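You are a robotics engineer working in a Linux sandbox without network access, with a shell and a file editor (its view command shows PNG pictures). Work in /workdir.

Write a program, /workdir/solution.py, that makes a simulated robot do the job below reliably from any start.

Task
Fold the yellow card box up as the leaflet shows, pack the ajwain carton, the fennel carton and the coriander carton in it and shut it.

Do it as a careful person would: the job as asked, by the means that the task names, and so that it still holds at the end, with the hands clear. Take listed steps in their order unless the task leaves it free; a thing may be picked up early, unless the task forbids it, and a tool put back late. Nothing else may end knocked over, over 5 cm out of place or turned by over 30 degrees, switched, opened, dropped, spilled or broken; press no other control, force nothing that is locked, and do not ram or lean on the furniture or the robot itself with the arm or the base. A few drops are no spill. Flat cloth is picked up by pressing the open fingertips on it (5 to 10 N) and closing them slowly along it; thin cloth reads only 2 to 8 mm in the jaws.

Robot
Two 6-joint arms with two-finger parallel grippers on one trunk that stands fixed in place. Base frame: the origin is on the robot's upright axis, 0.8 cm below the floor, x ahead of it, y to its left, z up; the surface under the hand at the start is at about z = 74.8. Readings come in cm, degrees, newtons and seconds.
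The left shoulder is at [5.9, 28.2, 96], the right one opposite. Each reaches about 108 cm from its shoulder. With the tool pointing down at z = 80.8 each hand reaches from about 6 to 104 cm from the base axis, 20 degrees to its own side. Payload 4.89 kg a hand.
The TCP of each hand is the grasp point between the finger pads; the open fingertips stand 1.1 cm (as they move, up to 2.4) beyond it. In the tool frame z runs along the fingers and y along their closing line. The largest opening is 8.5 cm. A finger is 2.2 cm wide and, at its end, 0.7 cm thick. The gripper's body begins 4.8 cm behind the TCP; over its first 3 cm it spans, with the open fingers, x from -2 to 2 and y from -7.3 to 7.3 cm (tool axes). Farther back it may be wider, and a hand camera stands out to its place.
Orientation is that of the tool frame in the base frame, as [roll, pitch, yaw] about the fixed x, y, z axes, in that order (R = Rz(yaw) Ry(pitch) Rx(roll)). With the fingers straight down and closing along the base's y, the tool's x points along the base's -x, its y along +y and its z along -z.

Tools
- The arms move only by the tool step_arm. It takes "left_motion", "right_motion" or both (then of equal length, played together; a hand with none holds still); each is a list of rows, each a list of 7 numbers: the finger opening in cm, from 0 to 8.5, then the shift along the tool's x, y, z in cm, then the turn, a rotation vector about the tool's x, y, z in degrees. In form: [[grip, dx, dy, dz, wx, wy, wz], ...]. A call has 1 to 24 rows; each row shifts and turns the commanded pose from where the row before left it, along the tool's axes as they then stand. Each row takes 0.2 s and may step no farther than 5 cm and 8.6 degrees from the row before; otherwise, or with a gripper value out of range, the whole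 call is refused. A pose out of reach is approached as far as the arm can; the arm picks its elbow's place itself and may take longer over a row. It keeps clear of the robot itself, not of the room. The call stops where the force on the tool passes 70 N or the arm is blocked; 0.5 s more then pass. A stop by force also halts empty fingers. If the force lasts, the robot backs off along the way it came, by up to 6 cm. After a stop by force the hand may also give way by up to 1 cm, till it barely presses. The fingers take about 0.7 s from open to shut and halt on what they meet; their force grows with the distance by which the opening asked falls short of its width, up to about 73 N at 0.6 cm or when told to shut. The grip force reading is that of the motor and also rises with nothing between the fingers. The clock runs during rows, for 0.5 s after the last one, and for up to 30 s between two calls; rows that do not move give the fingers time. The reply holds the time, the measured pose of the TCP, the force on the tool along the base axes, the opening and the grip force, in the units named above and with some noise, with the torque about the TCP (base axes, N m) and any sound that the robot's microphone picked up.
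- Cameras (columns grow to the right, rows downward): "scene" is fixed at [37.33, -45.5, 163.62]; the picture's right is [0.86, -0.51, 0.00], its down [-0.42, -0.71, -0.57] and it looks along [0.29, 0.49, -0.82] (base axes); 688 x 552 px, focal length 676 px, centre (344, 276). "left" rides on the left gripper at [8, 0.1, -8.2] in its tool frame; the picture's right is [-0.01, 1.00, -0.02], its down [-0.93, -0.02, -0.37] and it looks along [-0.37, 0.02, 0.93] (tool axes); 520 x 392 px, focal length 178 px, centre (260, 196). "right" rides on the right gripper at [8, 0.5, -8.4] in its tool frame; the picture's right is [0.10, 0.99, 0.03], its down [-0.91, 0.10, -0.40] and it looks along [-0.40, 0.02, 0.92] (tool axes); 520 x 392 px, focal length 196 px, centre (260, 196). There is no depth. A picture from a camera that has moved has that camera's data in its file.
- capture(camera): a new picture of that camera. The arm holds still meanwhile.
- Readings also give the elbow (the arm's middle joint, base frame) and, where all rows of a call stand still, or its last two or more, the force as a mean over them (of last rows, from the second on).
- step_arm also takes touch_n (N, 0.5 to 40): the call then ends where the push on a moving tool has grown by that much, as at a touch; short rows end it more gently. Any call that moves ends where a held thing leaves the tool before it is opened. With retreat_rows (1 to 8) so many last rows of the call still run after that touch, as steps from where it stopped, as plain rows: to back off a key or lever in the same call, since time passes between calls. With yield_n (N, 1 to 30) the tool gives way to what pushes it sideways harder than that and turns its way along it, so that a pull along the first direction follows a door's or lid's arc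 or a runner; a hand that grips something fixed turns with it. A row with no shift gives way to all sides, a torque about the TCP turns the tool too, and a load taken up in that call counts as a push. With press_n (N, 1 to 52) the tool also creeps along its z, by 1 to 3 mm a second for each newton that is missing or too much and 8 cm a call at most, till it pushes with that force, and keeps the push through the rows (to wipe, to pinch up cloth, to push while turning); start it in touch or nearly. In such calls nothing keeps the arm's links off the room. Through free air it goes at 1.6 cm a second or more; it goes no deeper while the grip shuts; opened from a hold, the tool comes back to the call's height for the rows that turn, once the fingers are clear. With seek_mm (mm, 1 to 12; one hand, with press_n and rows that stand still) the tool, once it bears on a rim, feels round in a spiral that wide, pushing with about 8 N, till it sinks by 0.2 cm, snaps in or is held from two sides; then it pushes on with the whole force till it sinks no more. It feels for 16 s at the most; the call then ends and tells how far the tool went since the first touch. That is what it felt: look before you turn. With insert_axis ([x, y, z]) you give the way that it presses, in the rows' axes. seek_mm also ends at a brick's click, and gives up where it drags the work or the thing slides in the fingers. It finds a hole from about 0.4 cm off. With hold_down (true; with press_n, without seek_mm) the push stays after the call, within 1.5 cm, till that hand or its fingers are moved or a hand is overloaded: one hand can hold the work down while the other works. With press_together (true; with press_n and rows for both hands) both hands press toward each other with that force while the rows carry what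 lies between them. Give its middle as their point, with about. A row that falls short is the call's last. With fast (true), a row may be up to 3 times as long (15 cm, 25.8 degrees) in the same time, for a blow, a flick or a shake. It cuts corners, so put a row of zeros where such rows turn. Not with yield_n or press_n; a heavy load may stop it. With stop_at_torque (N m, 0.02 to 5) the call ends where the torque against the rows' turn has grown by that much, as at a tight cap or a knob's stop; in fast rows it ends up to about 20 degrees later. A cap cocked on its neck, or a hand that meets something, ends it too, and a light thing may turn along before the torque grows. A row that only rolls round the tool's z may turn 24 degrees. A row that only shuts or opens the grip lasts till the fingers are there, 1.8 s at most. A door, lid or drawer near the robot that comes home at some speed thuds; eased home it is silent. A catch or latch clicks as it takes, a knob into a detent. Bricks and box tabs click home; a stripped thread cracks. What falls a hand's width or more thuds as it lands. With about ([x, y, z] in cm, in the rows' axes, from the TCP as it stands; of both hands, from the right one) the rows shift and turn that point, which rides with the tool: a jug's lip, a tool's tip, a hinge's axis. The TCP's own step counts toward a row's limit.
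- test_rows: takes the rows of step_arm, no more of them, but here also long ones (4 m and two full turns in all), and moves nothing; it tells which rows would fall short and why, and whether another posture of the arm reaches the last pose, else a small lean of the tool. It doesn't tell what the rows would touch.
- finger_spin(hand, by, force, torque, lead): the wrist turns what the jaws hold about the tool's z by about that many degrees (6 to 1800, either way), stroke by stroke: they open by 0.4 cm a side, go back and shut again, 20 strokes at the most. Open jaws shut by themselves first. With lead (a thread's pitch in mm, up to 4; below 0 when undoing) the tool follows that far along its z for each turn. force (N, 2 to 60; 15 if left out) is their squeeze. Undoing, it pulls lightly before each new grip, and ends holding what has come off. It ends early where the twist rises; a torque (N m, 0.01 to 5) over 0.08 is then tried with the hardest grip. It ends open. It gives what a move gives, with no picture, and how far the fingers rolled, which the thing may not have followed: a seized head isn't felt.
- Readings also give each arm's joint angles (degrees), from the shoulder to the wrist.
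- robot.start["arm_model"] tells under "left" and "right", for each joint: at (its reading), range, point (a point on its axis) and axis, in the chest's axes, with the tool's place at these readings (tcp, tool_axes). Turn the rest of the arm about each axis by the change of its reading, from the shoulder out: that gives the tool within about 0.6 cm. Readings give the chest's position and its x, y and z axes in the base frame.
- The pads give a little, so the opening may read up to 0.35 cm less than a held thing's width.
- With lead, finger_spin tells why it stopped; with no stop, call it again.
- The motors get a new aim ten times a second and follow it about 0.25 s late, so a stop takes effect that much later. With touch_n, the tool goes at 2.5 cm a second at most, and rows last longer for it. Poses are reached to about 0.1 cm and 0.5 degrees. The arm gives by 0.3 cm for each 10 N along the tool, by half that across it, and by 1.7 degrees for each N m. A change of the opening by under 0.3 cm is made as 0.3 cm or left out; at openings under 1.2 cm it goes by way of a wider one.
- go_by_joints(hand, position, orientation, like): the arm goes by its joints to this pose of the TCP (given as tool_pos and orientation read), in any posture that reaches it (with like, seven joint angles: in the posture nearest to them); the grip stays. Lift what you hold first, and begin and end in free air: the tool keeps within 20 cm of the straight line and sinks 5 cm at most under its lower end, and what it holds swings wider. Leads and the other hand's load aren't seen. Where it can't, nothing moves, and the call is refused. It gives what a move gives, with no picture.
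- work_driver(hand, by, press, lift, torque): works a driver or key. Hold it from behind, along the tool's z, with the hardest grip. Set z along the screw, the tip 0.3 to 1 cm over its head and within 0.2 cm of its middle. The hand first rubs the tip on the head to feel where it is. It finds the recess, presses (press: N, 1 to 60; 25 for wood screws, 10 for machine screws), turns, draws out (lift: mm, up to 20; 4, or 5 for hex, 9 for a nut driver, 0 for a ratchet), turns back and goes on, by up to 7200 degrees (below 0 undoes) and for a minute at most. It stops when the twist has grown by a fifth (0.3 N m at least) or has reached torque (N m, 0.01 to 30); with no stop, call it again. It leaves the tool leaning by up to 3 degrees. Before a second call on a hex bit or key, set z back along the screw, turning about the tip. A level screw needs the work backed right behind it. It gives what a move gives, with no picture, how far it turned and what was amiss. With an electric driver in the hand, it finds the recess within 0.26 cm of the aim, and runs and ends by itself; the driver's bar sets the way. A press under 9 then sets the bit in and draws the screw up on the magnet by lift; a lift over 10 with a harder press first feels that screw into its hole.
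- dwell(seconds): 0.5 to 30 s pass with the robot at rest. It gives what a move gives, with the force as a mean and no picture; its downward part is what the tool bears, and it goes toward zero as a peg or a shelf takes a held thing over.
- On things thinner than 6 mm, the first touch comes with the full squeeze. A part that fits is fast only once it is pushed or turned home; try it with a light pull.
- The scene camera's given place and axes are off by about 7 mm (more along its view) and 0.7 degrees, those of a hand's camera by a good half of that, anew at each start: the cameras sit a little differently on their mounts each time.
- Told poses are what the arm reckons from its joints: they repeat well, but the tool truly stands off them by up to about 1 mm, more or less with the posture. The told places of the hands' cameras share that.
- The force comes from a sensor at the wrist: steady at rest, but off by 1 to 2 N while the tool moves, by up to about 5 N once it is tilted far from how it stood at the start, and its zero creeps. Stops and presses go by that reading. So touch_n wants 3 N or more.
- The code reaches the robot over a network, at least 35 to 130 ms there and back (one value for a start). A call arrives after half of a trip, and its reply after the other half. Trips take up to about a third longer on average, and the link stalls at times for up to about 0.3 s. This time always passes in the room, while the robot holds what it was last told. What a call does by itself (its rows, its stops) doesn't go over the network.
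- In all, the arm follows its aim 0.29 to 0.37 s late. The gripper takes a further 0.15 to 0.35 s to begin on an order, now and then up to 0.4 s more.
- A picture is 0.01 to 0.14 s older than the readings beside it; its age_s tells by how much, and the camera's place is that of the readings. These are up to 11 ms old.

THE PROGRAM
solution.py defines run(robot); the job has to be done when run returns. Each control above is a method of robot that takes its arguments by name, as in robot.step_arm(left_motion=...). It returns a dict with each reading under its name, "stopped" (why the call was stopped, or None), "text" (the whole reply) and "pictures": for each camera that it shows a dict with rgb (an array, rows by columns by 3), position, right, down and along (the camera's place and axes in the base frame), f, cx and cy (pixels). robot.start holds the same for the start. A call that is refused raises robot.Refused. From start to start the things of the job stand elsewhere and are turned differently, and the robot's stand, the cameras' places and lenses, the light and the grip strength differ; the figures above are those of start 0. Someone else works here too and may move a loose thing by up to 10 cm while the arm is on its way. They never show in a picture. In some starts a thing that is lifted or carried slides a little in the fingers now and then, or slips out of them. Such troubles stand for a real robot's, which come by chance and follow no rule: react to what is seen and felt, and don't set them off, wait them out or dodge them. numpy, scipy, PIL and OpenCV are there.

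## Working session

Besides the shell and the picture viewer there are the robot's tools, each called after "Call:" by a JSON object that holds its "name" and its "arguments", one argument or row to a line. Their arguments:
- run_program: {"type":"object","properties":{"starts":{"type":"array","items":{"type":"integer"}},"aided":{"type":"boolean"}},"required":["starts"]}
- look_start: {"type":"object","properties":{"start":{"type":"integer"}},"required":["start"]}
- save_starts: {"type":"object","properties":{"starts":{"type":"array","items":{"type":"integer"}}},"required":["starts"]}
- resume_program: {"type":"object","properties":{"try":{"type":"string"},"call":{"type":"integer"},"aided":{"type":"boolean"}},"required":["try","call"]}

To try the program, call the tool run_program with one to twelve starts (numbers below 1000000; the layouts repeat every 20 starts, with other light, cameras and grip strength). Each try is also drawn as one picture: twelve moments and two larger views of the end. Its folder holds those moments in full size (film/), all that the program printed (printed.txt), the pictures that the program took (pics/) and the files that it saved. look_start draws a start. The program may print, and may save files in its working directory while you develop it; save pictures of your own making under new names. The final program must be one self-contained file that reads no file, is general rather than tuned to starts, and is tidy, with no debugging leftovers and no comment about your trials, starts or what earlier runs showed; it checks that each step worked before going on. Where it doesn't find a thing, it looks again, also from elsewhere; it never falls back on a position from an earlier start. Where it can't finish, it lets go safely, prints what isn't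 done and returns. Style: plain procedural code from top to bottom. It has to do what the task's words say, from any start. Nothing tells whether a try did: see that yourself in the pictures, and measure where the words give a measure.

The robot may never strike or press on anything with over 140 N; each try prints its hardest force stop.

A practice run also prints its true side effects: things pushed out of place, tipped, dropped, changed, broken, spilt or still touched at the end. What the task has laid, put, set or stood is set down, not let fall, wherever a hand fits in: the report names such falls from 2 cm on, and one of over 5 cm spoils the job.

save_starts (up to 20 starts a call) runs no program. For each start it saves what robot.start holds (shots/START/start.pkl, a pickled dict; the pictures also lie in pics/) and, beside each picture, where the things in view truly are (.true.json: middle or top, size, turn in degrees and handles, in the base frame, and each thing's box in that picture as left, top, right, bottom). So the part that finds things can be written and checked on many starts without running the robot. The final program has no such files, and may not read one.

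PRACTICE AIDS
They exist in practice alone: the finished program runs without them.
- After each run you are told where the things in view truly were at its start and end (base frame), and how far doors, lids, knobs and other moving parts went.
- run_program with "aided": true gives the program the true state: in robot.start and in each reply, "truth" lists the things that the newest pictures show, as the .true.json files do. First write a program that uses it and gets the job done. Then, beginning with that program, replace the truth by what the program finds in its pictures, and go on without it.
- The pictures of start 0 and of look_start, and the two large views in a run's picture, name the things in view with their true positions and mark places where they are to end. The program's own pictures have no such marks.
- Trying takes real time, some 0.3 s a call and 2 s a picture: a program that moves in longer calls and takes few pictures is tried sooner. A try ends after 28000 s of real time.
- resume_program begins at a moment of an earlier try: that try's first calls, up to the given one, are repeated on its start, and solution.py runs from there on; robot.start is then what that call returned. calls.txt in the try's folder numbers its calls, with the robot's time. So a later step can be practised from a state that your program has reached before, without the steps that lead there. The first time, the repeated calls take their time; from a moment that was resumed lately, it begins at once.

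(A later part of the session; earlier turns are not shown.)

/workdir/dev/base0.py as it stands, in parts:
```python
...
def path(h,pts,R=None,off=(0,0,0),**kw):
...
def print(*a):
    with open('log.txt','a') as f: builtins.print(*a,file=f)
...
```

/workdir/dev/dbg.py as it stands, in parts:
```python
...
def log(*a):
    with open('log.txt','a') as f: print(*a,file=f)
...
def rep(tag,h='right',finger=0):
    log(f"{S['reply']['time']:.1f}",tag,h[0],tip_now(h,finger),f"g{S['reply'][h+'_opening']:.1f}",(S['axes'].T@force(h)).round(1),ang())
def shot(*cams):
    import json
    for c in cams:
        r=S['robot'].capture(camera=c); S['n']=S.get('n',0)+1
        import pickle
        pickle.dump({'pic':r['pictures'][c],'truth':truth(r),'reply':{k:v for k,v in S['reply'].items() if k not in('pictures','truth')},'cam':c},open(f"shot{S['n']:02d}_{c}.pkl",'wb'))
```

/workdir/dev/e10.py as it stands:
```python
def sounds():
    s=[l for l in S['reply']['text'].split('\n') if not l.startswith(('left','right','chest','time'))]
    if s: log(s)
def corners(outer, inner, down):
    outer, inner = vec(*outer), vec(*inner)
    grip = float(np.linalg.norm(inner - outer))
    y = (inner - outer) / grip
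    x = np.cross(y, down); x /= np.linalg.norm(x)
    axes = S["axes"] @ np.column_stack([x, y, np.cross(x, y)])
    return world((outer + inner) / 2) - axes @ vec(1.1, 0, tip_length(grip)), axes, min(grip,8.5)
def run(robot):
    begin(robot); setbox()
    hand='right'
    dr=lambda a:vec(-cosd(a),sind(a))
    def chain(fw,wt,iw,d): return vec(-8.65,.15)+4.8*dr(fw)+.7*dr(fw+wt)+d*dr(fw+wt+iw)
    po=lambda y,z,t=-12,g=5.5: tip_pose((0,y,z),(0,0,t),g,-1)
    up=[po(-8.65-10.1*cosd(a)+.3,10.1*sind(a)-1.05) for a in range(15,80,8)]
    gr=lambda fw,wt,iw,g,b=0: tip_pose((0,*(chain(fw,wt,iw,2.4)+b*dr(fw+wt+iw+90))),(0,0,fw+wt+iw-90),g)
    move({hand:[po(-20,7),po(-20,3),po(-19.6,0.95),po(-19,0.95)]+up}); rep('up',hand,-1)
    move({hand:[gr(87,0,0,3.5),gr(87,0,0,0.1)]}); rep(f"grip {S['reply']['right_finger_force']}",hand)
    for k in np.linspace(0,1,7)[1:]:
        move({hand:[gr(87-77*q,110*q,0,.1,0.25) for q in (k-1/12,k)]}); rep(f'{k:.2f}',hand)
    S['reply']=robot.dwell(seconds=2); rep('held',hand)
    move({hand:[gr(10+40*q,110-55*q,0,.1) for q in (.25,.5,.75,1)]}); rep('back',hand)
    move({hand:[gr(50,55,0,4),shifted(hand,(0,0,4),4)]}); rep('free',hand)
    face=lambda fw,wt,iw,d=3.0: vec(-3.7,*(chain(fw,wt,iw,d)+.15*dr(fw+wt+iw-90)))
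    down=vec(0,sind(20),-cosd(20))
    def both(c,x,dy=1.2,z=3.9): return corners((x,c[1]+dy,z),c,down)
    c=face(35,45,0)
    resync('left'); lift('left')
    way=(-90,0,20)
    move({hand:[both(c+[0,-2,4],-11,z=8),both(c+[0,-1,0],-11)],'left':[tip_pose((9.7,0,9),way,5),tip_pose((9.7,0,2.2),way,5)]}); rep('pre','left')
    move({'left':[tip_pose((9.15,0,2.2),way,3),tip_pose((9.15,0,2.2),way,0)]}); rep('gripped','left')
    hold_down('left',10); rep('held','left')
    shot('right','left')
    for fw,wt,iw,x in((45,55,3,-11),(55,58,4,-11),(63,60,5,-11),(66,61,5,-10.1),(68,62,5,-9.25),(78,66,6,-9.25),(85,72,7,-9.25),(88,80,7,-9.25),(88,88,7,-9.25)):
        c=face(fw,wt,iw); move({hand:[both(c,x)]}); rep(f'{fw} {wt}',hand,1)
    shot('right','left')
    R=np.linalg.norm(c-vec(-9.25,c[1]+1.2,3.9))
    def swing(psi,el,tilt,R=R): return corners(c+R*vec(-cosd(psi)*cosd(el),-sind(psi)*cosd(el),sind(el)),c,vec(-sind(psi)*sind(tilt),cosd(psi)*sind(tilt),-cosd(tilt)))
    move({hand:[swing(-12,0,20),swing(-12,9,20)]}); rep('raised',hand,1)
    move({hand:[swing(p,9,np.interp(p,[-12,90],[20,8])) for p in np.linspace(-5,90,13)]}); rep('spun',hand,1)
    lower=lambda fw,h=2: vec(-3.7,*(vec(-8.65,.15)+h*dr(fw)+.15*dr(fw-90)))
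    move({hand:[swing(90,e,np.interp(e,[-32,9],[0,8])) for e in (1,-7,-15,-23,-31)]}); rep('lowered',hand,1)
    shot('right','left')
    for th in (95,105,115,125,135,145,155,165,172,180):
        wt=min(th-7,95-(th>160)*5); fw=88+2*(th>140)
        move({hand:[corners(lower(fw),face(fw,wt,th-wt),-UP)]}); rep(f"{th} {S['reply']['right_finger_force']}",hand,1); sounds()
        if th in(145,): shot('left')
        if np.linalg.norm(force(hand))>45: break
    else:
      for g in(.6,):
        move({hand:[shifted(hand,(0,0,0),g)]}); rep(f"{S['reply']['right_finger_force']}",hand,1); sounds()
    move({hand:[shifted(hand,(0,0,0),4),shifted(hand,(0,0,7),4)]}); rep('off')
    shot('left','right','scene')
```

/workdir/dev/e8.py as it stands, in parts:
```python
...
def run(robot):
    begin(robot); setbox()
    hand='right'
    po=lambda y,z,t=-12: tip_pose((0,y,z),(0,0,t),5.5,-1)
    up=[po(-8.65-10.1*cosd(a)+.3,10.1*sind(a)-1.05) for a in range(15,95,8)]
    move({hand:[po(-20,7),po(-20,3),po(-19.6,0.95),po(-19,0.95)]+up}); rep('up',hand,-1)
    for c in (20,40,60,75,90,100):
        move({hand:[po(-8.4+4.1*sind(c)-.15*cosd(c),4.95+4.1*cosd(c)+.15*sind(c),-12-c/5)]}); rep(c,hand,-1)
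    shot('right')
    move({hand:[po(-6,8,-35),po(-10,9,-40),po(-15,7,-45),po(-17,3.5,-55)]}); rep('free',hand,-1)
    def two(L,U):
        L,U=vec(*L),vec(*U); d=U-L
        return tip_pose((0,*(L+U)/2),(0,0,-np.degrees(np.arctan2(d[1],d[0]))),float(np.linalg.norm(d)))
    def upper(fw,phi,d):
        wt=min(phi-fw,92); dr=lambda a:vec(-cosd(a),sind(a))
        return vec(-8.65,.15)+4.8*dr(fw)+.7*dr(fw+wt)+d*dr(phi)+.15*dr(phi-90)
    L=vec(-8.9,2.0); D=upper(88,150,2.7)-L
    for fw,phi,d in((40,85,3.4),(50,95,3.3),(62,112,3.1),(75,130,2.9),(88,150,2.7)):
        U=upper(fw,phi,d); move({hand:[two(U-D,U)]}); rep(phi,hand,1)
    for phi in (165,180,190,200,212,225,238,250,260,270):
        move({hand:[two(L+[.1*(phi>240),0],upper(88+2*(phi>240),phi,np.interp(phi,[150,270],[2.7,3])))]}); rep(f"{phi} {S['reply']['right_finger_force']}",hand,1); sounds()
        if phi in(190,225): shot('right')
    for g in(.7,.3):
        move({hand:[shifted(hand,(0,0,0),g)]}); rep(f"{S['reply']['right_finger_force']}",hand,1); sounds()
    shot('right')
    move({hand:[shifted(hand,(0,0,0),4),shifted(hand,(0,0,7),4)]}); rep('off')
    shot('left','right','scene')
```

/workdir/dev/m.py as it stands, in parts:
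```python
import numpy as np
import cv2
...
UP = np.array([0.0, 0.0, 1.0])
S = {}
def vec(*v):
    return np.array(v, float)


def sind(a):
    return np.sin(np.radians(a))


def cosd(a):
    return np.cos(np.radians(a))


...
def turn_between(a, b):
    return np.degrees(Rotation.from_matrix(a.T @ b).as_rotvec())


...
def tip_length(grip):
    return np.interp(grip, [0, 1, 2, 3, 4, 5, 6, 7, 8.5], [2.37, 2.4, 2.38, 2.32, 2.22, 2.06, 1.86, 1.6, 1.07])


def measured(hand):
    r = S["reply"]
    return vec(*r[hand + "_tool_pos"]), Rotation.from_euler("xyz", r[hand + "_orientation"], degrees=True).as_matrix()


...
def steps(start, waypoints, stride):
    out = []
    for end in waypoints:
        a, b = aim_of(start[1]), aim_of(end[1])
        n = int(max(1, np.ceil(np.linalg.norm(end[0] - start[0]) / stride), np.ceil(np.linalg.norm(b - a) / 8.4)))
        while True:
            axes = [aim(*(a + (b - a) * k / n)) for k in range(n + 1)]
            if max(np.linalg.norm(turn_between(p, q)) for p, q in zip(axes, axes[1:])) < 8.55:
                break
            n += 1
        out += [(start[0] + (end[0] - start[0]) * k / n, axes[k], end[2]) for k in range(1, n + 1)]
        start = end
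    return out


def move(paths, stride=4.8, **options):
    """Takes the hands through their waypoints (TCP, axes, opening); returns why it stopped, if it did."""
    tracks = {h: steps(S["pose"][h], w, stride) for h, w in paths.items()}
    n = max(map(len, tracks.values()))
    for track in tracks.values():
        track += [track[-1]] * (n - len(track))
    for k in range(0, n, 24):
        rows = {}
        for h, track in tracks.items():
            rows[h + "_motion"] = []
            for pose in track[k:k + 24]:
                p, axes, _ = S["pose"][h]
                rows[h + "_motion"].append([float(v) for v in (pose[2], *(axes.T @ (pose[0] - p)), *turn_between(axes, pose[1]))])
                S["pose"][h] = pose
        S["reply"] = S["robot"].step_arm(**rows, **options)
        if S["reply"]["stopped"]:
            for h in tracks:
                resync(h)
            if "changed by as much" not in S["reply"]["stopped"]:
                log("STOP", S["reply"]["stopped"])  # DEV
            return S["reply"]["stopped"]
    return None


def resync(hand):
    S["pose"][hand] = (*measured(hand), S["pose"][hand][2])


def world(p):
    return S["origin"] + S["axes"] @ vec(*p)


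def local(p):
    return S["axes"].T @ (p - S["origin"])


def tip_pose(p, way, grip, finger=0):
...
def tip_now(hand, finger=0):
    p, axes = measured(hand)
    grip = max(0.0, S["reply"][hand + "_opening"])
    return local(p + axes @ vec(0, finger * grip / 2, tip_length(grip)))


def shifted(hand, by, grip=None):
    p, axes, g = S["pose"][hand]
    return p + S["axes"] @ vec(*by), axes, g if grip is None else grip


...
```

```bash
cd /workdir && python3 - <<'EOF'
s=open('dev/m.py').read()
a=s.index('def move('); b=s.index('def resync')
s=s[:a]+'''def move(paths, stride=4.8, **options):
    """Takes the hands through their waypoints (TCP, axes, opening); returns why it stopped, if it did."""
    for _ in range(60):
        tracks = {h: steps(S["pose"][h], w, stride) for h, w in paths.items() if w}
        if not tracks:
            return None
        n = min(24, max(map(len, tracks.values())))
        rows = {}
        for h, track in tracks.items():
            track += [track[-1]] * (n - len(track))
            rows[h + "_motion"] = [[float(v) for v in (b[2], *(a[1].T @ (b[0] - a[0])), *turn_between(a[1], b[1]))]
                                   for a, b in zip([S["pose"][h]] + track, track[:n])]
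        S["reply"] = S["robot"].step_arm(**rows, **options)
        short = re.search(r"out of reach.*?row (\\d+).*", S["reply"]["text"])
        stop = S["reply"]["stopped"]
        if short:
            n = int(short.group(1))
            log("SHORT", short.group(0))  # DEV
        for h, track in tracks.items():
            S["pose"][h] = track[n - 1]
        if stop:
            row = re.search(r"row (\\d+)", stop)
            n = int(row.group(1)) - 1 if row else n - 1
            for h, track in tracks.items():
                S["pose"][h] = (*measured(h), track[n][2])
            if "changed by as much" not in stop:
                log("STOP", stop[:70])  # DEV
            if "held thing left" not in stop:
                return stop
        if short:
            return short.group(0)
        paths = {h: track[n:] for h, track in tracks.items()}
    return "kept stopping"


'''+s[b:]
s=s.replace('import numpy as np','import re\n\nimport numpy as np',1)
s=s.replace("np.ceil(np.linalg.norm(end[0] - start[0]) / stride), np.ceil(np.linalg.norm(b - a) / 8.4)","np.ceil(np.linalg.norm(end[0] - start[0]) / stride - 1e-6), np.ceil(np.linalg.norm(b - a) / 8.4 - 1e-6)")
open('dev/m.py','w').write(s)
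e=open('dev/e10.py').read()
a=e.index("    up=[po("); b=e.index("    face=lambda")
e=e[:a]+'''    up=[po(-8.65-10.1*cosd(a)+.3,10.1*sind(a)-1.05) for a in range(15,95,8)]
    arc=lambda c: po(-8.4+4.1*sind(c)-.15*cosd(c),4.95+4.1*cosd(c)+.15*sind(c))
    move({hand:[po(-20,7),po(-20,3),po(-19.6,0.95),po(-19,0.95)]+up+[arc(c) for c in (20,40,60,65)]}); rep('up',hand,-1)
    move({hand:[arc(c) for c in (45,25,0)]+[po(-11,8.7),po(-14,7.5),po(-16.5,7),po(-17,11)]}); rep('free',hand)
'''+e[b:]
e=e.replace("c=face(35,45,0)","c=face(40,18,0)").replace("way=(-90,0,20)","way=(-90,0,32)").replace(",0,9),way",",2.5,9),way").replace(",0,2.2),way",",2.5,2.2),way")
e=e.replace("def both(c,x,dy=1.2,z=3.9): return corners((x,c[1]+dy,z),c,down)","def both(c,x,dy=1.2,z=4.0,t=20): return corners((x,c[1]+dy,z),c,vec(0,sind(t),-cosd(t)))")
e=e.replace("-11,z=8)","-10.8,z=8,t=35)").replace("both(c+[0,-1,0],-11)","both(c+[0,-1,0],-10.8,t=35)")
a=e.index("    for fw,wt,iw,x in("); b=e.index("    R=np.linalg")
e=e[:a]+'''    for fw,wt,iw,x in((50,20,0,-10.8),(65,22,2,-10.8),(80,25,5,-10.8),(81,25,5,-10),(82,26,5,-9.25),(88,30,9,-9.25),(89,37,13,-9.25),(88,50,13,-9.25),(87,62,13,-9.25),(87,74,13,-9.25),(87,84,13,-9.25)):
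        c=face(fw,wt,iw); move({hand:[both(c,x,t=np.interp(fw,[45,80],[35,20]))]}); rep(f'{fw} {wt}',hand,1)
    shot('right','left')
'''+e[b:]
e=e.replace("c[1]+1.2,3.9","c[1]+1.2,4.0").replace("for th in (95,105,","for th in (100,107,").replace("wt=min(th-7,","wt=min(th-13,").replace("fw,h=2:","fw,h=1.75:")
open('dev/e11.py','w').write(e)
EOF
./mk e11
```

```text
(no output)
```

Call:
{"name": "resume_program", "arguments": {
  "try": "011_start0",
  "call": 94,
  "aided": true
}}

```text
start 0: the program ran to its end; ended at 239 s after 44 calls; force stops 0; side effects: seed box right side is still touched; picture: runs/016_start0/film.png
truly, at the start (base frame, cm): yellow card box middle [68.0, 10.9, 74.9], turned -12.0 degrees; ajwain carton middle [63.7, -15.2, 75.9], turned 126.0 degrees; yellow card box inside top [68.0, 11.0, 75.1], turned -12.0 degrees; fennel carton middle [72.9, -29.4, 75.9], turned 29.0 degrees; coriander carton middle [61.8, -26.1, 75.9], turned -106.0 degrees; yellow card box lid middle [72.5, 32.0, 74.9], turned to 0.0 degrees (shut 90.0, open 0.0); yellow card box back wall middle [70.3, 21.7, 74.9], turned to -0.0 degrees (shut 90.0, open 0.0); yellow card box left lid wing middle [62.2, 34.5, 74.9], turned to 0.0 degrees (shut 90.0, open 0.0); yellow card box left back ear middle [59.0, 24.1, 74.9], turned to 0.0 degrees (shut 90.0, open 0.0); yellow card box lid flap middle [74.6, 41.9, 74.9], turned to 0.0 degrees (shut 90.0, open 0.0); yellow card box right lid wing middle [82.9, 30.1, 74.9], turned to 0.0 degrees (shut 90.0, open 0.0); yellow card box right back ear middle [81.6, 19.2, 74.9], turned to 0.0 degrees (shut 90.0, open 0.0); yellow card box left side middle [56.7, 13.3, 74.9], turned to 0.0 degrees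 (shut 90.0, open 0.0); yellow card box right side middle [79.3, 8.5, 74.9], turned to 0.0 degrees (shut 90.0, open 0.0); yellow card box front wall middle [65.7, 0.0, 74.9], turned to -0.0 degrees (shut 90.0, open 0.0); yellow card box left front ear middle [54.3, 2.3, 74.9], turned to -0.0 degrees (shut 90.0, open 0.0)
truly, at the end (base frame, cm): yellow card box middle [68.3, 11.0, 74.9], turned -12.0 degrees; ajwain carton middle [63.7, -15.2, 75.9], turned 126.0 degrees; yellow card box inside top [68.4, 11.1, 75.1], turned -12.0 degrees; fennel carton middle [72.9, -29.4, 75.9], turned 29.0 degrees; coriander carton middle [61.8, -26.1, 75.9], turned -106.0 degrees; yellow card box right side middle [77.3, 9.1, 77.3], turned to 89.9 degrees (shut 90.0, open 0.0); yellow card box inner wall middle [66.4, 1.5, 80.6], turned to 37.1 degrees (shut 90.0, open 0.0); yellow card box right back ear middle [76.7, 18.7, 77.3], turned to 69.6 degrees (shut 90.0, open 0.0); yellow card box wall top middle [66.0, -0.5, 78.9], turned to 57.5 degrees (shut 90.0, open 0.0); yellow card box left front ear middle [59.9, 3.6, 77.8], turned to 78.4 degrees (shut 90.0, open 0.0); yellow card box front wall middle [66.3, 1.0, 76.8], turned to 49.3 degrees (shut 90.0, open 0.0); yellow card box right front ear middle [72.7, 1.4, 77.3], turned to 87.1 degrees (shut 90.0, open 0.0); yellow card box back wall middle [70.6, 21.8, 74.9], turned to 0.0 degrees (shut 90.0, open 0.0); yellow card box left side middle [59.0, 12.9, 77.3], turned to 79.5 degrees (shut 90.0, open 0.0); yellow card box left back ear middle [63.3, 21.5, 77.7], turned to 69.2 degrees (shut 90.0, open 0.0); yellow card box right lid wing middle [83.2, 30.3, 74.9], turned to 0.0 degrees (shut 90.0, open 0.0)
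truly, parts that move: yellow card box lid turns from 90 (shut) to 0 (open) degrees: 0 at the start, 0 to 0 on the way, -0 at the end; yellow card box back wall turns from 90 (shut) to 0 (open) degrees: -0 at the start, -0 to -0 on the way, 0 at the end; yellow card box left lid wing turns from 90 (shut) to 0 (open) degrees: 0 at the start, 0 to 0 on the way, 0 at the end; yellow card box left back ear turns from 90 (shut) to 0 (open) degrees: 0 at the start, 0 to 69.4 on the way, 69.2 at the end; yellow card box lid flap turns from 90 (shut) to 0 (open) degrees: 0 at the start, 0 to 0 on the way, 0 at the end; yellow card box right lid wing turns from 90 (shut) to 0 (open) degrees: 0 at the start, 0 to 0 on the way, 0 at the end; yellow card box right back ear turns from 90 (shut) to 0 (open) degrees: 0 at the start, 0 to 69.7 on the way, 69.6 at the end; yellow card box left side turns from 90 (shut) to 0 (open) degrees: 0 at the start, 0 to 91.9 on the way, 79.5 at the end
```

```bash
cd /workdir && ./lg
```

```text
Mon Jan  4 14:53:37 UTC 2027
/workdir/runs/016_start0
185.6 up r [ 0.   -4.84  7.08] g5.6 [-0.2 -0.5  5.9] fw=96 iw=14 lbe=69 lfe=113 ls=73 rbe=70 rfe=113 rs=73 wt=40 | [0.  0.  0.1] -12
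187.7 free r [  0.01 -14.41  11.52] g5.6 [ 0.4  2.  -0.7] fw=47 iw=1 lbe=69 lfe=72 ls=73 rbe=70 rfe=72 rs=73 wt=17 | [0.  0.  0.1] -12
192.1 pre l [9.72 2.5  2.15] g5.0 [ 1.3  0.3 -0.5] fw=47 iw=1 lbe=69 lfe=72 ls=73 rbe=70 rfe=72 rs=73 wt=17 | [0.  0.  0.1] -12
193.7 gripped l [9.15 2.51 2.15] g0.3 [1.3 0.2 0.2] fw=44 iw=1 lbe=69 lfe=70 ls=73 rbe=70 rfe=87 rs=90 wt=17 | [0.  0.1 0.1] -12
194.8 held l [9.16 2.51 2.15] g0.3 [-1.1 -0.4  9.6] fw=44 iw=1 lbe=69 lfe=70 ls=73 rbe=70 rfe=86 rs=90 wt=17 | [0.  0.1 0.1] -12
196.5 50 20 r [ -3.55 -14.13   6.7 ] g7.9 [0.1 3.3 2.4] fw=50 iw=1 lbe=69 lfe=73 ls=72 rbe=70 rfe=87 rs=90 wt=17 | [0.  0.1 0.1] -12
198.0 65 22 r [ -3.53 -11.96   7.72] g8.4 [0.2 2.5 3. ] fw=66 iw=1 lbe=69 lfe=80 ls=71 rbe=70 rfe=88 rs=90 wt=17 | [0.  0.1 0.1] -12
198.9 80 25 r [-3.64 -9.55  7.93] g8.4 [-0.6  0.8  2.7] fw=82 iw=2 lbe=69 lfe=86 ls=71 rbe=70 rfe=89 rs=90 wt=20 | [0.  0.1 0.1] -12
200.5 81 25 r [-3.6  -9.38  8.01] g7.8 [-1.9  1.   2.6] fw=82 iw=2 lbe=69 lfe=88 ls=78 rbe=70 rfe=89 rs=90 wt=21 | [0.  0.1 0.1] -12
202.0 82 26 r [-3.68 -9.19  8.08] g7.2 [-1.6  1.7  3.9] fw=83 iw=2 lbe=69 lfe=89 ls=88 rbe=70 rfe=89 rs=90 wt=20 | [0.1 0.2 0.1] -12
203.6 88 30 r [-3.7  -7.93  7.7 ] g7.0 [-3.6 -0.   3.4] fw=90 iw=3 lbe=69 lfe=90 ls=91 rbe=70 rfe=90 rs=90 wt=23 | [0.1 0.2 0.1] -12
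205.1 89 37 r [-3.73 -7.26  7.2 ] g6.6 [-1.7 -1.2  5. ] fw=90 iw=7 lbe=69 lfe=90 ls=92 rbe=70 rfe=90 rs=90 wt=33 | [0.1 0.3 0.1] -12
206.6 88 50 r [-3.78 -6.87  6.77] g6.4 [-2.2 -0.4  5.8] fw=91 iw=10 lbe=69 lfe=90 ls=92 rbe=70 rfe=90 rs=90 wt=40 | [0.1 0.3 0.1] -12
208.2 87 62 r [-3.78 -6.57  6.3 ] g6.1 [-2.   2.8  8.5] fw=90 iw=11 lbe=69 lfe=90 ls=90 rbe=70 rfe=90 rs=90 wt=50 | [0.1 0.3 0.1] -12
209.7 87 74 r [-3.79 -6.32  5.78] g5.8 [-2.6  1.  12.6] fw=90 iw=8 lbe=69 lfe=90 ls=91 rbe=70 rfe=90 rs=90 wt=63 | [0.1 0.3 0.1] -12
210.6 87 84 r [-3.73 -6.2   5.45] g5.8 [ 0.1  3.1 13.7] fw=90 iw=6 lbe=69 lfe=90 ls=90 rbe=70 rfe=90 rs=90 wt=86 | [0.1 0.3 0.1] -12
212.2 raised r [-3.63 -6.26  5.35] g5.8 [ 4.8  3.6 11.6] fw=90 iw=5 lbe=69 lfe=90 ls=90 rbe=70 rfe=90 rs=90 wt=95 | [0.1 0.3 0.1] -12
217.5 spun r [-2.59 -5.27  4.84] g5.9 [-0.6 -2.   0.3] fw=90 iw=4 lbe=69 lfe=98 ls=86 rbe=70 rfe=90 rs=90 wt=74 | [0.1 0.2 0.1] -12
219.3 lowered r [-2.52 -5.28  5.26] g5.9 [4.9 3.1 5.9] fw=87 iw=5 lbe=69 lfe=93 ls=88 rbe=70 rfe=89 rs=90 wt=85 | [0.1 0.2 0.1] -12
221.0 100 2.2 r [-2.54 -5.24  5.11] g4.8 [2.9 3.3 7.9] fw=90 iw=6 lbe=69 lfe=94 ls=90 rbe=70 rfe=90 rs=90 wt=92 | [0.1 0.2 0.1] -12
222.5 107 4.2 r [-2.54 -5.24  4.85] g4.6 [ 1.8  3.1 10.1] fw=90 iw=8 lbe=69 lfe=91 ls=90 rbe=70 rfe=90 rs=90 wt=98 | [0.1 0.2 0.1] -12
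224.1 115 6.1 r [-2.56 -5.25  4.65] g4.2 [-0.4  4.9 14.6] fw=90 iw=13 lbe=69 lfe=90 ls=90 rbe=70 rfe=90 rs=90 wt=99 | [0.1 0.2 0.1] -12
225.6 125 7.6 r [-2.55 -5.34  4.38] g3.8 [ 0.3  6.7 17.5] fw=90 iw=20 lbe=69 lfe=90 ls=90 rbe=70 rfe=90 rs=90 wt=99 | [0.1 0.2 0.1] -12
227.2 135 7.5 r [-2.57 -5.52  4.02] g3.4 [-0.5  8.6 18.8] fw=90 iw=41 lbe=69 lfe=90 ls=90 rbe=70 rfe=90 rs=90 wt=99 | [0.1 0.2 0.1] -12
STOP stopped in row 1 (right hand): the held thing left the tool; the comma
230.0 145 1.1 r [-2.61 -6.    2.64] g2.9 [0.5 3.4 4.5] fw=88 iw=47 lbe=69 lfe=90 ls=90 rbe=70 rfe=90 rs=90 wt=96 | [0.1 0.2 0.1] -12
231.6 155 1.6 r [-2.56 -6.39  2.29] g2.3 [1.3 4.1 3.4] fw=88 iw=55 lbe=69 lfe=90 ls=90 rbe=70 rs=90 wt=97 | [0.1 0.1 0.1] -12
233.1 165 17.2 r [-2.56 -6.87  2.15] g2.0 [0.8 2.2 6.3] fw=89 iw=62 lbe=69 lfe=90 ls=90 rbe=70 rs=90 wt=97 | [0.  0.  0.1] -12
234.7 172 41.0 r [-2.52 -6.96  2.14] g2.0 [0.5 5.5 4.1] fw=89 iw=63 lbe=69 lfe=90 ls=90 rbe=70 rs=90 wt=96 | [ 0.1 -0.1  0.1] -11
236.2 180 72.8 r [-2.5  -7.    2.14] g2.0 [1.4 7.3 5.8] fw=89 iw=65 lbe=69 lfe=90 ls=90 rbe=70 rs=90 wt=95 | [ 0.1 -0.1  0.1] -11
237.2 72.8 r [-2.49 -7.03  2.14] g1.9 [0.8 7.  4.6] fw=89 iw=66 lbe=69 lfe=90 ls=90 rbe=70 rs=90 wt=94 | [ 0.1 -0.1  0.1] -11
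239.3 off r [-2.59 -8.29  8.91] g4.0 [ 0.6  0.8 -1.2] fw=49 iw=37 lbe=69 lfe=78 ls=80 rbe=70 rs=90 wt=58 | [0.  0.1 0.1] -12
```

```bash
cd /workdir && grep -n -E " (194|210|211)\.[0-9] s" runs/016*/calls.txt
python3 - <<'EOF'
e=open('/workdir/dev/e11.py').read()
a=e.index("    po=lambda")
e=e[:a]+'''    face=lambda fw,wt,iw,d=3.0: vec(-3.8,*(chain(fw,wt,iw,d)+.15*dr(fw+wt+iw-90)))
    p,ax,g=S['pose'][hand]; c=local(p+ax@vec(1.1,g/2,tip_length(g)))-UP*.2; log(c)
    def swing(psi,el,tilt,R): return corners(c+R*vec(-cosd(psi)*cosd(el),-sind(psi)*cosd(el),sind(el)),c,vec(-sind(psi)*sind(tilt),cosd(psi)*sind(tilt),-cosd(tilt)))
    move({hand:[swing(p,-15,np.interp(p,[-12,90],[20,8]),np.interp(p,[-12,20,45,90],[5.8,7.7,7.7,5.6])) for p in np.linspace(-5,45,7)]}); rep('half',hand,1)
    move({hand:[swing(p,np.interp(p,[45,90],[-15,-25]),np.interp(p,[-12,90],[20,8]),np.interp(p,[-12,20,45,90],[5.8,7.7,7.7,5.6])) for p in np.linspace(51,90,7)]}); rep('spun',hand,1)
    def pinch(fw,wt,iw,d,lean):
        u=face(fw,wt,iw,d); dy=u[1]+8.85
        return corners(u-vec(0,dy,dy*np.tan(np.radians(lean))),u,-UP)
    for iw,d,lean in ((8,3,25),(18,3,25),(28,3.1,22),(38,3.3,17),(46,3.5,11),(52,3.7,5),(57,3.8,0)):
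        move({hand:[pinch(90,96,iw,d,lean)]}); rep(f"{iw} {S['reply']['right_finger_force']}",hand,1)
    z=tip_now(hand)[2]
    for g in (2.35,2.0,1.65,1.3,.95,.6):
        move({hand:[corners((-3.8,-8.85+max(0,1-g)/2,z),(-3.8,-8.85+max(0,1-g)/2+g,z),-UP)]}); rep(f"{g} {S['reply']['right_finger_force']}",hand,1); sounds()
    shot('left','right')
    move({hand:[shifted(hand,(0,0,0),4),shifted(hand,(0,0,7),4)]}); rep('off')
    shot('left','right','scene')
'''
open('/workdir/dev/e12.py','w').write(e)
EOF
./mk e12
```

```text
101:101 194.8 s step_arm
102:102 194.9 s capture
114:114 210.6 s step_arm
115:115 210.7 s capture
116:116 210.7 s capture
```

Call:
{"name": "resume_program", "arguments": {
  "try": "016_start0",
  "call": 114,
  "aided": true
}}

```text
start 0: the program ran to its end; ended at 236 s after 23 calls; force stops 0; side effects: seed box inner is still touched; seed box right side is still touched; picture: runs/017_start0/film.png
truly, at the start (base frame, cm): yellow card box middle [68.0, 10.9, 74.9], turned -12.0 degrees; ajwain carton middle [63.7, -15.2, 75.9], turned 126.0 degrees; yellow card box inside top [68.0, 11.0, 75.1], turned -12.0 degrees; fennel carton middle [72.9, -29.4, 75.9], turned 29.0 degrees; coriander carton middle [61.8, -26.1, 75.9], turned -106.0 degrees; yellow card box lid middle [72.5, 32.0, 74.9], turned to 0.0 degrees (shut 90.0, open 0.0); yellow card box back wall middle [70.3, 21.7, 74.9], turned to -0.0 degrees (shut 90.0, open 0.0); yellow card box left lid wing middle [62.2, 34.5, 74.9], turned to 0.0 degrees (shut 90.0, open 0.0); yellow card box left back ear middle [59.0, 24.1, 74.9], turned to 0.0 degrees (shut 90.0, open 0.0); yellow card box lid flap middle [74.6, 41.9, 74.9], turned to 0.0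 degrees (shut 90.0, open 0.0); yellow card box right lid wing middle [82.9, 30.1, 74.9], turned to 0.0 degrees (shut 90.0, open 0.0); yellow card box right back ear middle [81.6, 19.2, 74.9], turned to 0.0 degrees (shut 90.0, open 0.0); yellow card box left side middle [56.7, 13.3, 74.9], turned to 0.0 degrees (shut 90.0, open 0.0); yellow card box right side middle [79.3, 8.5, 74.9], turned to 0.0 degrees (shut 90.0, open 0.0); yellow card box front wall middle [65.7, 0.0, 74.9], turned to -0.0 degrees (shut 90.0, open 0.0); yellow card box left front ear middle [54.3, 2.3, 74.9], turned to -0.0 degrees (shut 90.0, open 0.0)
truly, at the end (base frame, cm): yellow card box middle [68.5, 11.2, 74.9], turned -12.0 degrees; ajwain carton middle [63.7, -15.2, 75.9], turned 126.0 degrees; yellow card box inside top [68.5, 11.4, 75.1], turned -12.0 degrees; fennel carton middle [72.9, -29.4, 75.9], turned 29.0 degrees; coriander carton middle [61.8, -26.1, 75.9], turned -106.0 degrees; yellow card box right side middle [77.4, 9.2, 77.3], turned to 90.1 degrees (shut 90.0, open 0.0); yellow card box inner wall middle [66.1, 0.7, 81.5], turned to 1.5 degrees (shut 90.0, open 0.0); yellow card box right back ear middle [76.9, 18.8, 77.3], turned to 69.6 degrees (shut 90.0, open 0.0); yellow card box wall top middle [66.0, -0.2, 79.0], turned to 56.5 degrees (shut 90.0, open 0.0); yellow card box left front ear middle [59.9, 4.0, 77.8], turned to 78.8 degrees (shut 90.0, open 0.0); yellow card box front wall middle [66.3, 1.2, 76.8], turned to 50.3 degrees (shut 90.0, open 0.0); yellow card box right front ear middle [72.7, 1.6, 77.3], turned to 87.3 degrees (shut 90.0, open 0.0); yellow card box back wall middle [70.9, 22.0, 74.9], turned to 0.0 degrees (shut 90.0, open 0.0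); yellow card box left side middle [59.1, 13.3, 77.3], turned to 79.6 degrees (shut 90.0, open 0.0); yellow card box left back ear middle [63.5, 21.8, 77.7], turned to 69.2 degrees (shut 90.0, open 0.0); yellow card box right lid wing middle [83.5, 30.3, 74.9], turned to 0.1 degrees (shut 90.0, open 0.0)
truly, parts that move: yellow card box lid turns from 90 (shut) to 0 (open) degrees: 0 at the start, 0 to 0 on the way, -0 at the end; yellow card box back wall turns from 90 (shut) to 0 (open) degrees: -0 at the start, -0 to -0 on the way, 0 at the end; yellow card box left lid wing turns from 90 (shut) to 0 (open) degrees: 0 at the start, 0 to 0 on the way, 0 at the end; yellow card box left back ear turns from 90 (shut) to 0 (open) degrees: 0 at the start, 0 to 69.4 on the way, 69.2 at the end; yellow card box lid flap turns from 90 (shut) to 0 (open) degrees: 0 at the start, 0 to 0 on the way, 0 at the end; yellow card box right lid wing turns from 90 (shut) to 0 (open) degrees: 0 at the start, 0 to 0.1 on the way, 0.1 at the end; yellow card box right back ear turns from 90 (shut) to 0 (open) degrees: 0 at the start, 0 to 69.7 on the way, 69.6 at the end; yellow card box left side turns from 90 (shut) to 0 (open) degrees: 0 at the start, 0 to 91.9 on the way, 79.6 at the end
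```

```bash
cd /workdir && ./lg
```

```text
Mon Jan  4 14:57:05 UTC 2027
/workdir/runs/017_start0
[-3.67 -5.51  5.59]
214.0 half r [-2.85 -6.31  4.73] g7.8 [-1.1  2.4  3.2] fw=76 iw=4 lbe=69 lfe=87 ls=84 rbe=70 rfe=89 rs=90 wt=79 | [-0.  -0.1  0.1] -12
216.1 spun r [-2.69 -5.43  4.89] g5.8 [-0.8  1.2  3.4] fw=79 iw=4 lbe=69 lfe=91 ls=83 rbe=70 rfe=89 rs=90 wt=75 | [-0.  -0.1  0.1] -12
217.9 8 6.1 r [-2.58 -5.29  4.04] g4.4 [ 1.4 -3.3 11. ] fw=90 iw=3 lbe=69 lfe=101 ls=85 rbe=70 rfe=90 rs=90 wt=72 | [-0.   0.   0.1] -12
219.4 18 8.4 r [-2.58 -5.41  3.83] g4.3 [ 2.  -5.5 16.5] fw=90 iw=2 lbe=69 lfe=98 ls=85 rbe=70 rfe=90 rs=90 wt=68 | [-0.   0.   0.1] -12
220.9 28 13.4 r [-2.6  -5.65  3.53] g4.1 [ 1.1 -9.5 20.4] fw=87 iw=3 lbe=69 lfe=93 ls=85 rbe=70 rfe=89 rs=90 wt=69 | [-0.   0.   0.1] -12
STOP stopped in row 1 (right hand): the held thing left the tool; the comma
223.6 38 4.8 r [-2.69 -5.59  2.56] g3.7 [ 0.6 -6.9  0.6] fw=90 iw=5 lbe=69 lfe=96 ls=88 rbe=70 rfe=90 rs=90 wt=78 | [-0.   0.3  0.1] -13
225.1 46 8.3 r [-2.69 -5.7   2.29] g3.5 [-0.1 -8.6  2.9] fw=90 iw=6 lbe=69 lfe=96 ls=88 rbe=70 rfe=90 rs=90 wt=83 | [-0.   0.3  0.1] -13
226.7 52 36.4 r [-2.7  -5.81  2.01] g3.5 [ -1.3 -10.2   5.7] fw=90 iw=6 lbe=69 lfe=96 ls=90 rbe=70 rfe=90 rs=90 wt=90 | [-0.   0.3  0.1] -13
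228.3 57 49.9 r [-2.69 -6.02  1.76] g3.5 [ -2.7 -12.5   6.6] fw=90 iw=6 lbe=69 lfe=94 ls=90 rbe=70 rfe=90 rs=90 wt=96 | [-0.   0.4  0.1] -14
229.2 2.35 49.8 r [-2.7  -6.04  1.77] g3.5 [-2.1 -5.5  1. ] fw=90 iw=6 lbe=69 lfe=90 ls=90 rbe=70 rfe=90 rs=90 wt=96 | [-0.   0.4  0.1] -14
230.1 2.0 50.0 r [-2.65 -6.12  1.77] g3.5 [-0.7 -3.4  0.7] fw=90 iw=6 lbe=69 lfe=90 ls=90 rbe=70 rfe=90 rs=90 wt=96 | [-0.   0.3  0.1] -13
231.0 1.65 48.9 r [-2.68 -6.29  1.76] g3.5 [ 0.7 -4.   0.3] fw=90 iw=8 lbe=69 lfe=90 ls=90 rbe=70 rfe=90 rs=90 wt=96 | [-0.   0.3  0.1] -13
231.9 1.3 48.0 r [-2.69 -6.52  1.74] g3.6 [ 0.5 -5.8 -0.8] fw=90 iw=9 lbe=69 lfe=90 ls=90 rbe=70 rfe=90 rs=90 wt=97 | [-0.   0.3  0.1] -13
232.8 0.95 46.6 r [-2.67 -6.6   1.75] g3.6 [ 0.1 -5.2 -2. ] fw=90 iw=11 lbe=69 lfe=90 ls=90 rbe=70 rfe=90 rs=90 wt=97 | [-0.   0.3  0.2] -13
233.7 0.6 46.8 r [-2.67 -6.61  1.75] g3.6 [-0.2 -5.3 -1.9] fw=90 iw=11 lbe=69 lfe=90 ls=90 rbe=70 rfe=90 rs=90 wt=97 | [-0.   0.3  0.2] -13
235.7 off r [-2.68 -8.19  8.83] g4.1 [ 0.7  0.4 -0.8] fw=51 iw=2 lbe=69 lfe=79 ls=80 rbe=70 rfe=87 rs=90 wt=57 | [0.1 0.1 0.1] -13
```

```bash
cd /workdir && python3 - <<'EOF'
e=open('/workdir/dev/e12.py').read()
a=e.index("    p,ax,g=S"); b=e.index("    def swing")
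e=e[:a]+'''    def both(c,x,t,dy=1.2,z=4.0): return corners((x,c[1]+dy,z),c,vec(0,sind(t),-cosd(t)))
    for part in (((50,20,0,-10.8),(65,22,2,-10.8),(80,25,5,-10.8)),((81,25,5,-10),(82,26,5,-9.25)),((88,30,9,-9.25),(89,37,13,-9.25),(88,50,13,-9.25),(87,62,13,-9.25),(87,74,10,-9.25),(87,87,8,-9.25))):
        move({hand:[both(face(fw,wt,iw),x,np.interp(fw+wt+iw,[65,110,182],[35,20,-5]),z=min(4.0,face(fw,wt,iw)[2]-1.5)) for fw,wt,iw,x in part]}); rep(f'{part[-1]}',hand,1)
    c=face(87,87,8); log(c)
'''+e[b:]
e=e.replace('[20,8]','[-5,-3]').replace("(8,3,25),(18,3,25)","(8,3,25),(16,3,25)")
open('/workdir/dev/e13.py','w').write(e)
EOF
./mk e13
```

```text
(no output)
```

Call:
{"name": "resume_program", "arguments": {
  "try": "016_start0",
  "call": 101,
  "aided": true
}}

```text
start 0: the program ran to its end; ended at 227 s after 25 calls; force stops 0; side effects: seed box right side is still touched; picture: runs/018_start0/film.png
truly, at the start (base frame, cm): yellow card box middle [68.0, 10.9, 74.9], turned -12.0 degrees; ajwain carton middle [63.7, -15.2, 75.9], turned 126.0 degrees; yellow card box inside top [68.0, 11.0, 75.1], turned -12.0 degrees; fennel carton middle [72.9, -29.4, 75.9], turned 29.0 degrees; coriander carton middle [61.8, -26.1, 75.9], turned -106.0 degrees; yellow card box lid middle [72.5, 32.0, 74.9], turned to 0.0 degrees (shut 90.0, open 0.0); yellow card box back wall middle [70.3, 21.7, 74.9], turned to -0.0 degrees (shut 90.0, open 0.0); yellow card box left lid wing middle [62.2, 34.5, 74.9], turned to 0.0 degrees (shut 90.0, open 0.0); yellow card box left back ear middle [59.0, 24.1, 74.9], turned to 0.0 degrees (shut 90.0, open 0.0); yellow card box lid flap middle [74.6, 41.9, 74.9], turned to 0.0 degrees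 (shut 90.0, open 0.0); yellow card box right lid wing middle [82.9, 30.1, 74.9], turned to 0.0 degrees (shut 90.0, open 0.0); yellow card box right back ear middle [81.6, 19.2, 74.9], turned to 0.0 degrees (shut 90.0, open 0.0); yellow card box left side middle [56.7, 13.3, 74.9], turned to 0.0 degrees (shut 90.0, open 0.0); yellow card box right side middle [79.3, 8.5, 74.9], turned to 0.0 degrees (shut 90.0, open 0.0); yellow card box front wall middle [65.7, 0.0, 74.9], turned to -0.0 degrees (shut 90.0, open 0.0); yellow card box left front ear middle [54.3, 2.3, 74.9], turned to -0.0 degrees (shut 90.0, open 0.0)
truly, at the end (base frame, cm): yellow card box middle [68.4, 11.0, 74.9], turned -12.0 degrees; ajwain carton middle [63.7, -15.2, 75.9], turned 126.0 degrees; yellow card box inside top [68.4, 11.1, 75.1], turned -12.0 degrees; fennel carton middle [72.9, -29.4, 75.9], turned 29.0 degrees; coriander carton middle [61.8, -26.1, 75.9], turned -106.0 degrees; yellow card box right side middle [77.3, 9.1, 77.3], turned to 90.1 degrees (shut 90.0, open 0.0); yellow card box right back ear middle [76.8, 18.7, 77.3], turned to 69.6 degrees (shut 90.0, open 0.0); yellow card box wall top middle [66.7, 2.8, 79.8], turned to 77.0 degrees (shut 90.0, open 0.0); yellow card box inner wall middle [66.8, 3.1, 77.5], turned to 101.9 degrees (shut 90.0, open 0.0); yellow card box front wall middle [66.6, 2.5, 77.3], turned to 89.6 degrees (shut 90.0, open 0.0); yellow card box back wall middle [70.6, 21.8, 74.9], turned to 0.0 degrees (shut 90.0, open 0.0); yellow card box left side middle [59.4, 12.8, 77.3], turned to 88.6 degrees (shut 90.0, open 0.0); yellow card box left back ear middle [63.7, 21.4, 77.4], turned to 69.2 degrees (shut 90.0, open 0.0); yellow card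 box right lid wing middle [83.2, 30.3, 74.9], turned to 0.0 degrees (shut 90.0, open 0.0); yellow card box lid middle [72.8, 32.1, 74.9], turned to -0.0 degrees (shut 90.0, open 0.0); leaflet middle [103.4, 5.1, 88.0], turned -99.0 degrees
truly, parts that move: yellow card box lid turns from 90 (shut) to 0 (open) degrees: 0 at the start, 0 to 0 on the way, -0 at the end; yellow card box back wall turns from 90 (shut) to 0 (open) degrees: -0 at the start, -0 to 0.1 on the way, 0 at the end; yellow card box left lid wing turns from 90 (shut) to 0 (open) degrees: 0 at the start, 0 to 0 on the way, 0 at the end; yellow card box left back ear turns from 90 (shut) to 0 (open) degrees: 0 at the start, 0 to 69.4 on the way, 69.2 at the end; yellow card box lid flap turns from 90 (shut) to 0 (open) degrees: 0 at the start, 0 to 0 on the way, 0 at the end; yellow card box right lid wing turns from 90 (shut) to 0 (open) degrees: 0 at the start, 0 to 0 on the way, 0 at the end; yellow card box right back ear turns from 90 (shut) to 0 (open) degrees: 0 at the start, 0 to 69.7 on the way, 69.6 at the end; yellow card box left side turns from 90 (shut) to 0 (open) degrees: 0 at the start, 0 to 90.1 on the way, 88.6 at the end
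```

```bash
cd /workdir && ./lg
```

```text
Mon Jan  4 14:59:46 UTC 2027
/workdir/runs/018_start0
196.4 (80, 25, 5, -10.8) r [-3.68 -9.5   8.07] g8.4 [-1.   0.8  2.2] fw=83 iw=2 lbe=69 lfe=87 ls=72 rbe=70 rfe=89 rs=90 wt=20 | [0.  0.  0.1] -12
197.5 (82, 26, 5, -9.25) r [-3.72 -9.1   8.  ] g7.1 [-3.3 -0.1  2.5] fw=84 iw=3 lbe=69 lfe=89 ls=90 rbe=70 rfe=89 rs=90 wt=21 | [0.1 0.  0.1] -12
199.4 (87, 87, 8, -9.25) r [-4.02 -6.21  5.39] g5.8 [-2.5 -1.9  4.6] fw=90 iw=11 lbe=69 lfe=90 ls=90 rbe=70 rfe=90 rs=90 wt=75 | [0.3 0.4 0.1] -13
[-3.8  -5.2   5.06]
202.7 half r [-2.93 -5.91  5.38] g7.8 [-0.9  1.   4.4] fw=90 iw=9 lbe=69 lfe=90 ls=89 rbe=70 rfe=90 rs=90 wt=78 | [0.2 0.2 0.1] -12
204.8 spun r [-2.65 -5.18  5.31] g5.7 [-0.2  3.1  3.5] fw=90 iw=8 lbe=69 lfe=90 ls=89 rbe=70 rfe=90 rs=90 wt=81 | [0.2 0.2 0.1] -12
206.3 8 0.1 r [-2.62 -5.02  4.41] g4.3 [0.1 1.4 3.9] fw=90 iw=9 lbe=69 lfe=91 ls=90 rbe=70 rfe=90 rs=90 wt=93 | [0.2 0.2 0.1] -12
207.2 16 0.8 r [-2.63 -5.08  4.1 ] g4.3 [0.4 1.3 5.5] fw=90 iw=10 lbe=69 lfe=91 ls=90 rbe=70 rfe=90 rs=90 wt=97 | [0.2 0.2 0.1] -12
208.8 28 1.4 r [-2.63 -5.22  3.71] g3.9 [0.9 1.5 7.4] fw=91 iw=16 lbe=69 lfe=90 ls=90 rbe=70 rfe=90 rs=90 wt=98 | [0.2 0.1 0.1] -12
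210.3 38 1.6 r [-2.57 -5.42  3.08] g3.5 [0.2 2.2 7.8] fw=90 iw=29 lbe=69 lfe=90 ls=90 rbe=70 rfe=90 rs=90 wt=98 | [0.2 0.1 0.1] -12
211.8 46 0.9 r [-2.59 -5.57  2.55] g3.2 [0.8 2.7 5.9] fw=90 iw=38 lbe=69 lfe=90 ls=90 rbe=70 rfe=90 rs=90 wt=98 | [0.2 0.1 0.1] -12
213.4 52 0.6 r [-2.6  -5.8   2.07] g3.0 [0.5 2.  5. ] fw=90 iw=47 lbe=69 lfe=90 ls=90 rbe=70 rfe=90 rs=90 wt=98 | [0.2 0.1 0.1] -12
214.9 57 1.9 r [-2.61 -6.05  1.8 ] g2.7 [0.8 2.8 2.7] fw=90 iw=52 lbe=69 lfe=90 ls=90 rbe=70 rfe=90 rs=90 wt=98 | [0.2 0.1 0.1] -12
216.5 2.35 3.7 r [-2.61 -6.54  1.81] g2.2 [ 1.6  1.3 -1.1] fw=90 iw=59 lbe=69 lfe=90 ls=90 rbe=70 rfe=90 rs=90 wt=98 | [0.1 0.  0.1] -12
218.0 2.0 11.3 r [-2.65 -6.7   1.83] g2.1 [ 2.1  2.7 -0.8] fw=89 iw=62 lbe=69 lfe=90 ls=90 rbe=70 rfe=90 rs=90 wt=97 | [0.1 0.  0.1] -12
219.5 1.65 29.2 r [-2.61 -6.88  1.88] g2.0 [ 1.4  3.6 -0.8] fw=89 iw=71 lbe=69 lfe=90 ls=89 rbe=70 rfe=90 rs=90 wt=91 | [0.1 0.  0.2] -12
221.3 1.3 38.2 r [-2.64 -7.19  1.88] g1.7 [ 2.1  5.6 -0.4] fw=89 iw=85 lbe=69 lfe=90 ls=89 rbe=70 rfe=90 rs=90 wt=82 | [ 0.1 -0.1  0.1] -12
223.0 0.95 12.4 r [-2.68 -7.84  1.88] g1.0 [-0.5  1.8  2.2] fw=90 iw=108 lbe=69 lfe=90 ls=88 rbe=70 rfe=90 rs=90 wt=72 | [0.1 0.  0.1] -12
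224.7 0.6 26.3 r [-2.63 -7.87  1.88] g1.0 [-2.1  0.7  1.8] fw=90 iw=108 lbe=69 lfe=90 ls=88 rbe=70 rfe=90 rs=90 wt=73 | [ 0.1 -0.1  0.1] -12
226.9 off r [-2.71 -8.36  8.97] g4.0 [-0.2  0.7 -0.9] fw=90 iw=102 lbe=69 lfe=90 ls=89 rbe=70 rfe=90 rs=90 wt=77 | [0.1 0.  0.1] -12
```

```bash
cd /workdir
cat top.py rect.py; ls v; python3 - <<'EOF'
import json
t=json.load(open('/workdir/shots/0/pics/000_scene.true.json')) if __import__('os').path.exists('/workdir/shots/0/pics/000_scene.true.json') else None
import glob; print(glob.glob('/workdir/shots/0/*')+glob.glob('/workdir/shots/0/*/*'))
if t:
    for x in (t['things'] if isinstance(t,dict) else t):
        if 'wing' in x['name'] or 'flap' in x['name'] or x['name'].endswith('lid'): print(x)
EOF
```

```text
import pickle,cv2,numpy as np,json
ims=[]
for s in range(20):
    d=pickle.load(open(f'shots/{s}/start.pkl','rb'))
    b=[t for t in json.load(open(f'shots/{s}/pics/000_scene.true.json'))['things'] if t['name']=='yellow card box'][0]
    p=d['pictures']['left']
    y,x=np.meshgrid(np.arange(100,-60,-.4),np.arange(125,25,-.4))
    X=np.stack([x,y,0*x+b['foot_top_z'][1]],-1)-p['position']
    z=np.maximum(X@p['along'],.01)
    im=cv2.remap(p['rgb'],(p['cx']+p['f']*(X@p['right'])/z).astype('f4'),(p['cy']+p['f']*(X@p['down'])/z).astype('f4'),cv2.INTER_LINEAR)[:,:,::-1].copy()
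    for xx in (50,100): cv2.line(im,(0,int((125-xx)/.4)),(400,int((125-xx)/.4)),(0,255,0))
    for yy in (0,50): cv2.line(im,(int((100-yy)/.4),0),(int((100-yy)/.4),250),(0,255,0))
    cv2.putText(im,str(s),(360,30),0,.8,(0,0,255),2); ims.append(im)
cv2.imwrite('v/a.png',np.vstack([np.hstack(ims[k:k+5]) for k in range(0,20,5)]))
import pickle,cv2,numpy as np,json
for s in [6,9]:
    d=pickle.load(open(f'shots/{s}/start.pkl','rb'))
    b=json.load(open(f'shots/{s}/pics/000_scene.true.json'))['things'][0]
    p=d['pictures']['scene']; a=np.radians(b['yaw'])
    u,v=np.meshgrid(np.arange(-22,37,.04),np.arange(-17,17,.04))
    X=np.stack([b['centre'][0]+np.cos(a)*v-np.sin(a)*u,b['centre'][1]+np.sin(a)*v+np.cos(a)*u,0*u+b['foot_top_z'][1]],-1)-p['position']
    z=X@p['along']
    im=cv2.remap(p['rgb'],(p['cx']+p['f']*(X@p['right'])/z).astype('f4'),(p['cy']+p['f']*(X@p['down'])/z).astype('f4'),cv2.INTER_CUBIC)
    cv2.imwrite(f'v/rect{s}.png',im[:,:,::-1])
a.png
box.png
leaf.png
m0.png
m1.png
m2.png
m3.png
rect6.png
rect9.png
['/workdir/shots/0/start.pkl', '/workdir/shots/0/pics', '/workdir/shots/0/pics/000_scene.png', '/workdir/shots/0/pics/000_left.json', '/workdir/shots/0/pics/000_left.png', '/workdir/shots/0/pics/000_scene.json', '/workdir/shots/0/pics/000_scene.true.json', '/workdir/shots/0/pics/000_right.true.json', '/workdir/shots/0/pics/000_right.png', '/workdir/shots/0/pics/000_left.true.json', '/workdir/shots/0/pics/000_right.json']
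{'name': 'yellow card box lid', 'centre': [72.5, 32.0, 74.9], 'moves': 'turns', 'axis': [0.98, -0.21, 0.0], 'pivot': [70.8, 24.0, 74.9], 'now': 0.0, 'shut_open': [90.0, 0.0], 'box': [231, 133, 351, 219]}
{'name': 'yellow card box left lid wing', 'centre': [62.2, 34.5, 74.9], 'handles': [[61.1, 35.9, 74.9]], 'moves': 'turns', 'axis': [0.21, 0.98, 0.0], 'pivot': [64.0, 33.9, 74.9], 'now': 0.0, 'shut_open': [90.0, 0.0], 'box': [212, 157, 253, 218]}
{'name': 'yellow card box lid flap', 'centre': [74.6, 41.9, 74.9], 'handles': [[74.9, 43.1, 74.9]], 'moves': 'turns', 'axis': [0.98, -0.21, 0.0], 'pivot': [74.2, 40.0, 74.9], 'now': 0.0, 'shut_open': [90.0, 0.0], 'box': [234, 121, 319, 154]}
{'name': 'yellow card box right lid wing', 'centre': [82.9, 30.1, 74.9], 'handles': [[84.4, 30.9, 74.9]], 'moves': 'turns', 'axis': [-0.21, -0.98, 0.0], 'pivot': [81.0, 30.2, 74.9], 'now': 0.0, 'shut_open': [90.0, 0.0], 'box': [323, 135, 362, 193]}
```

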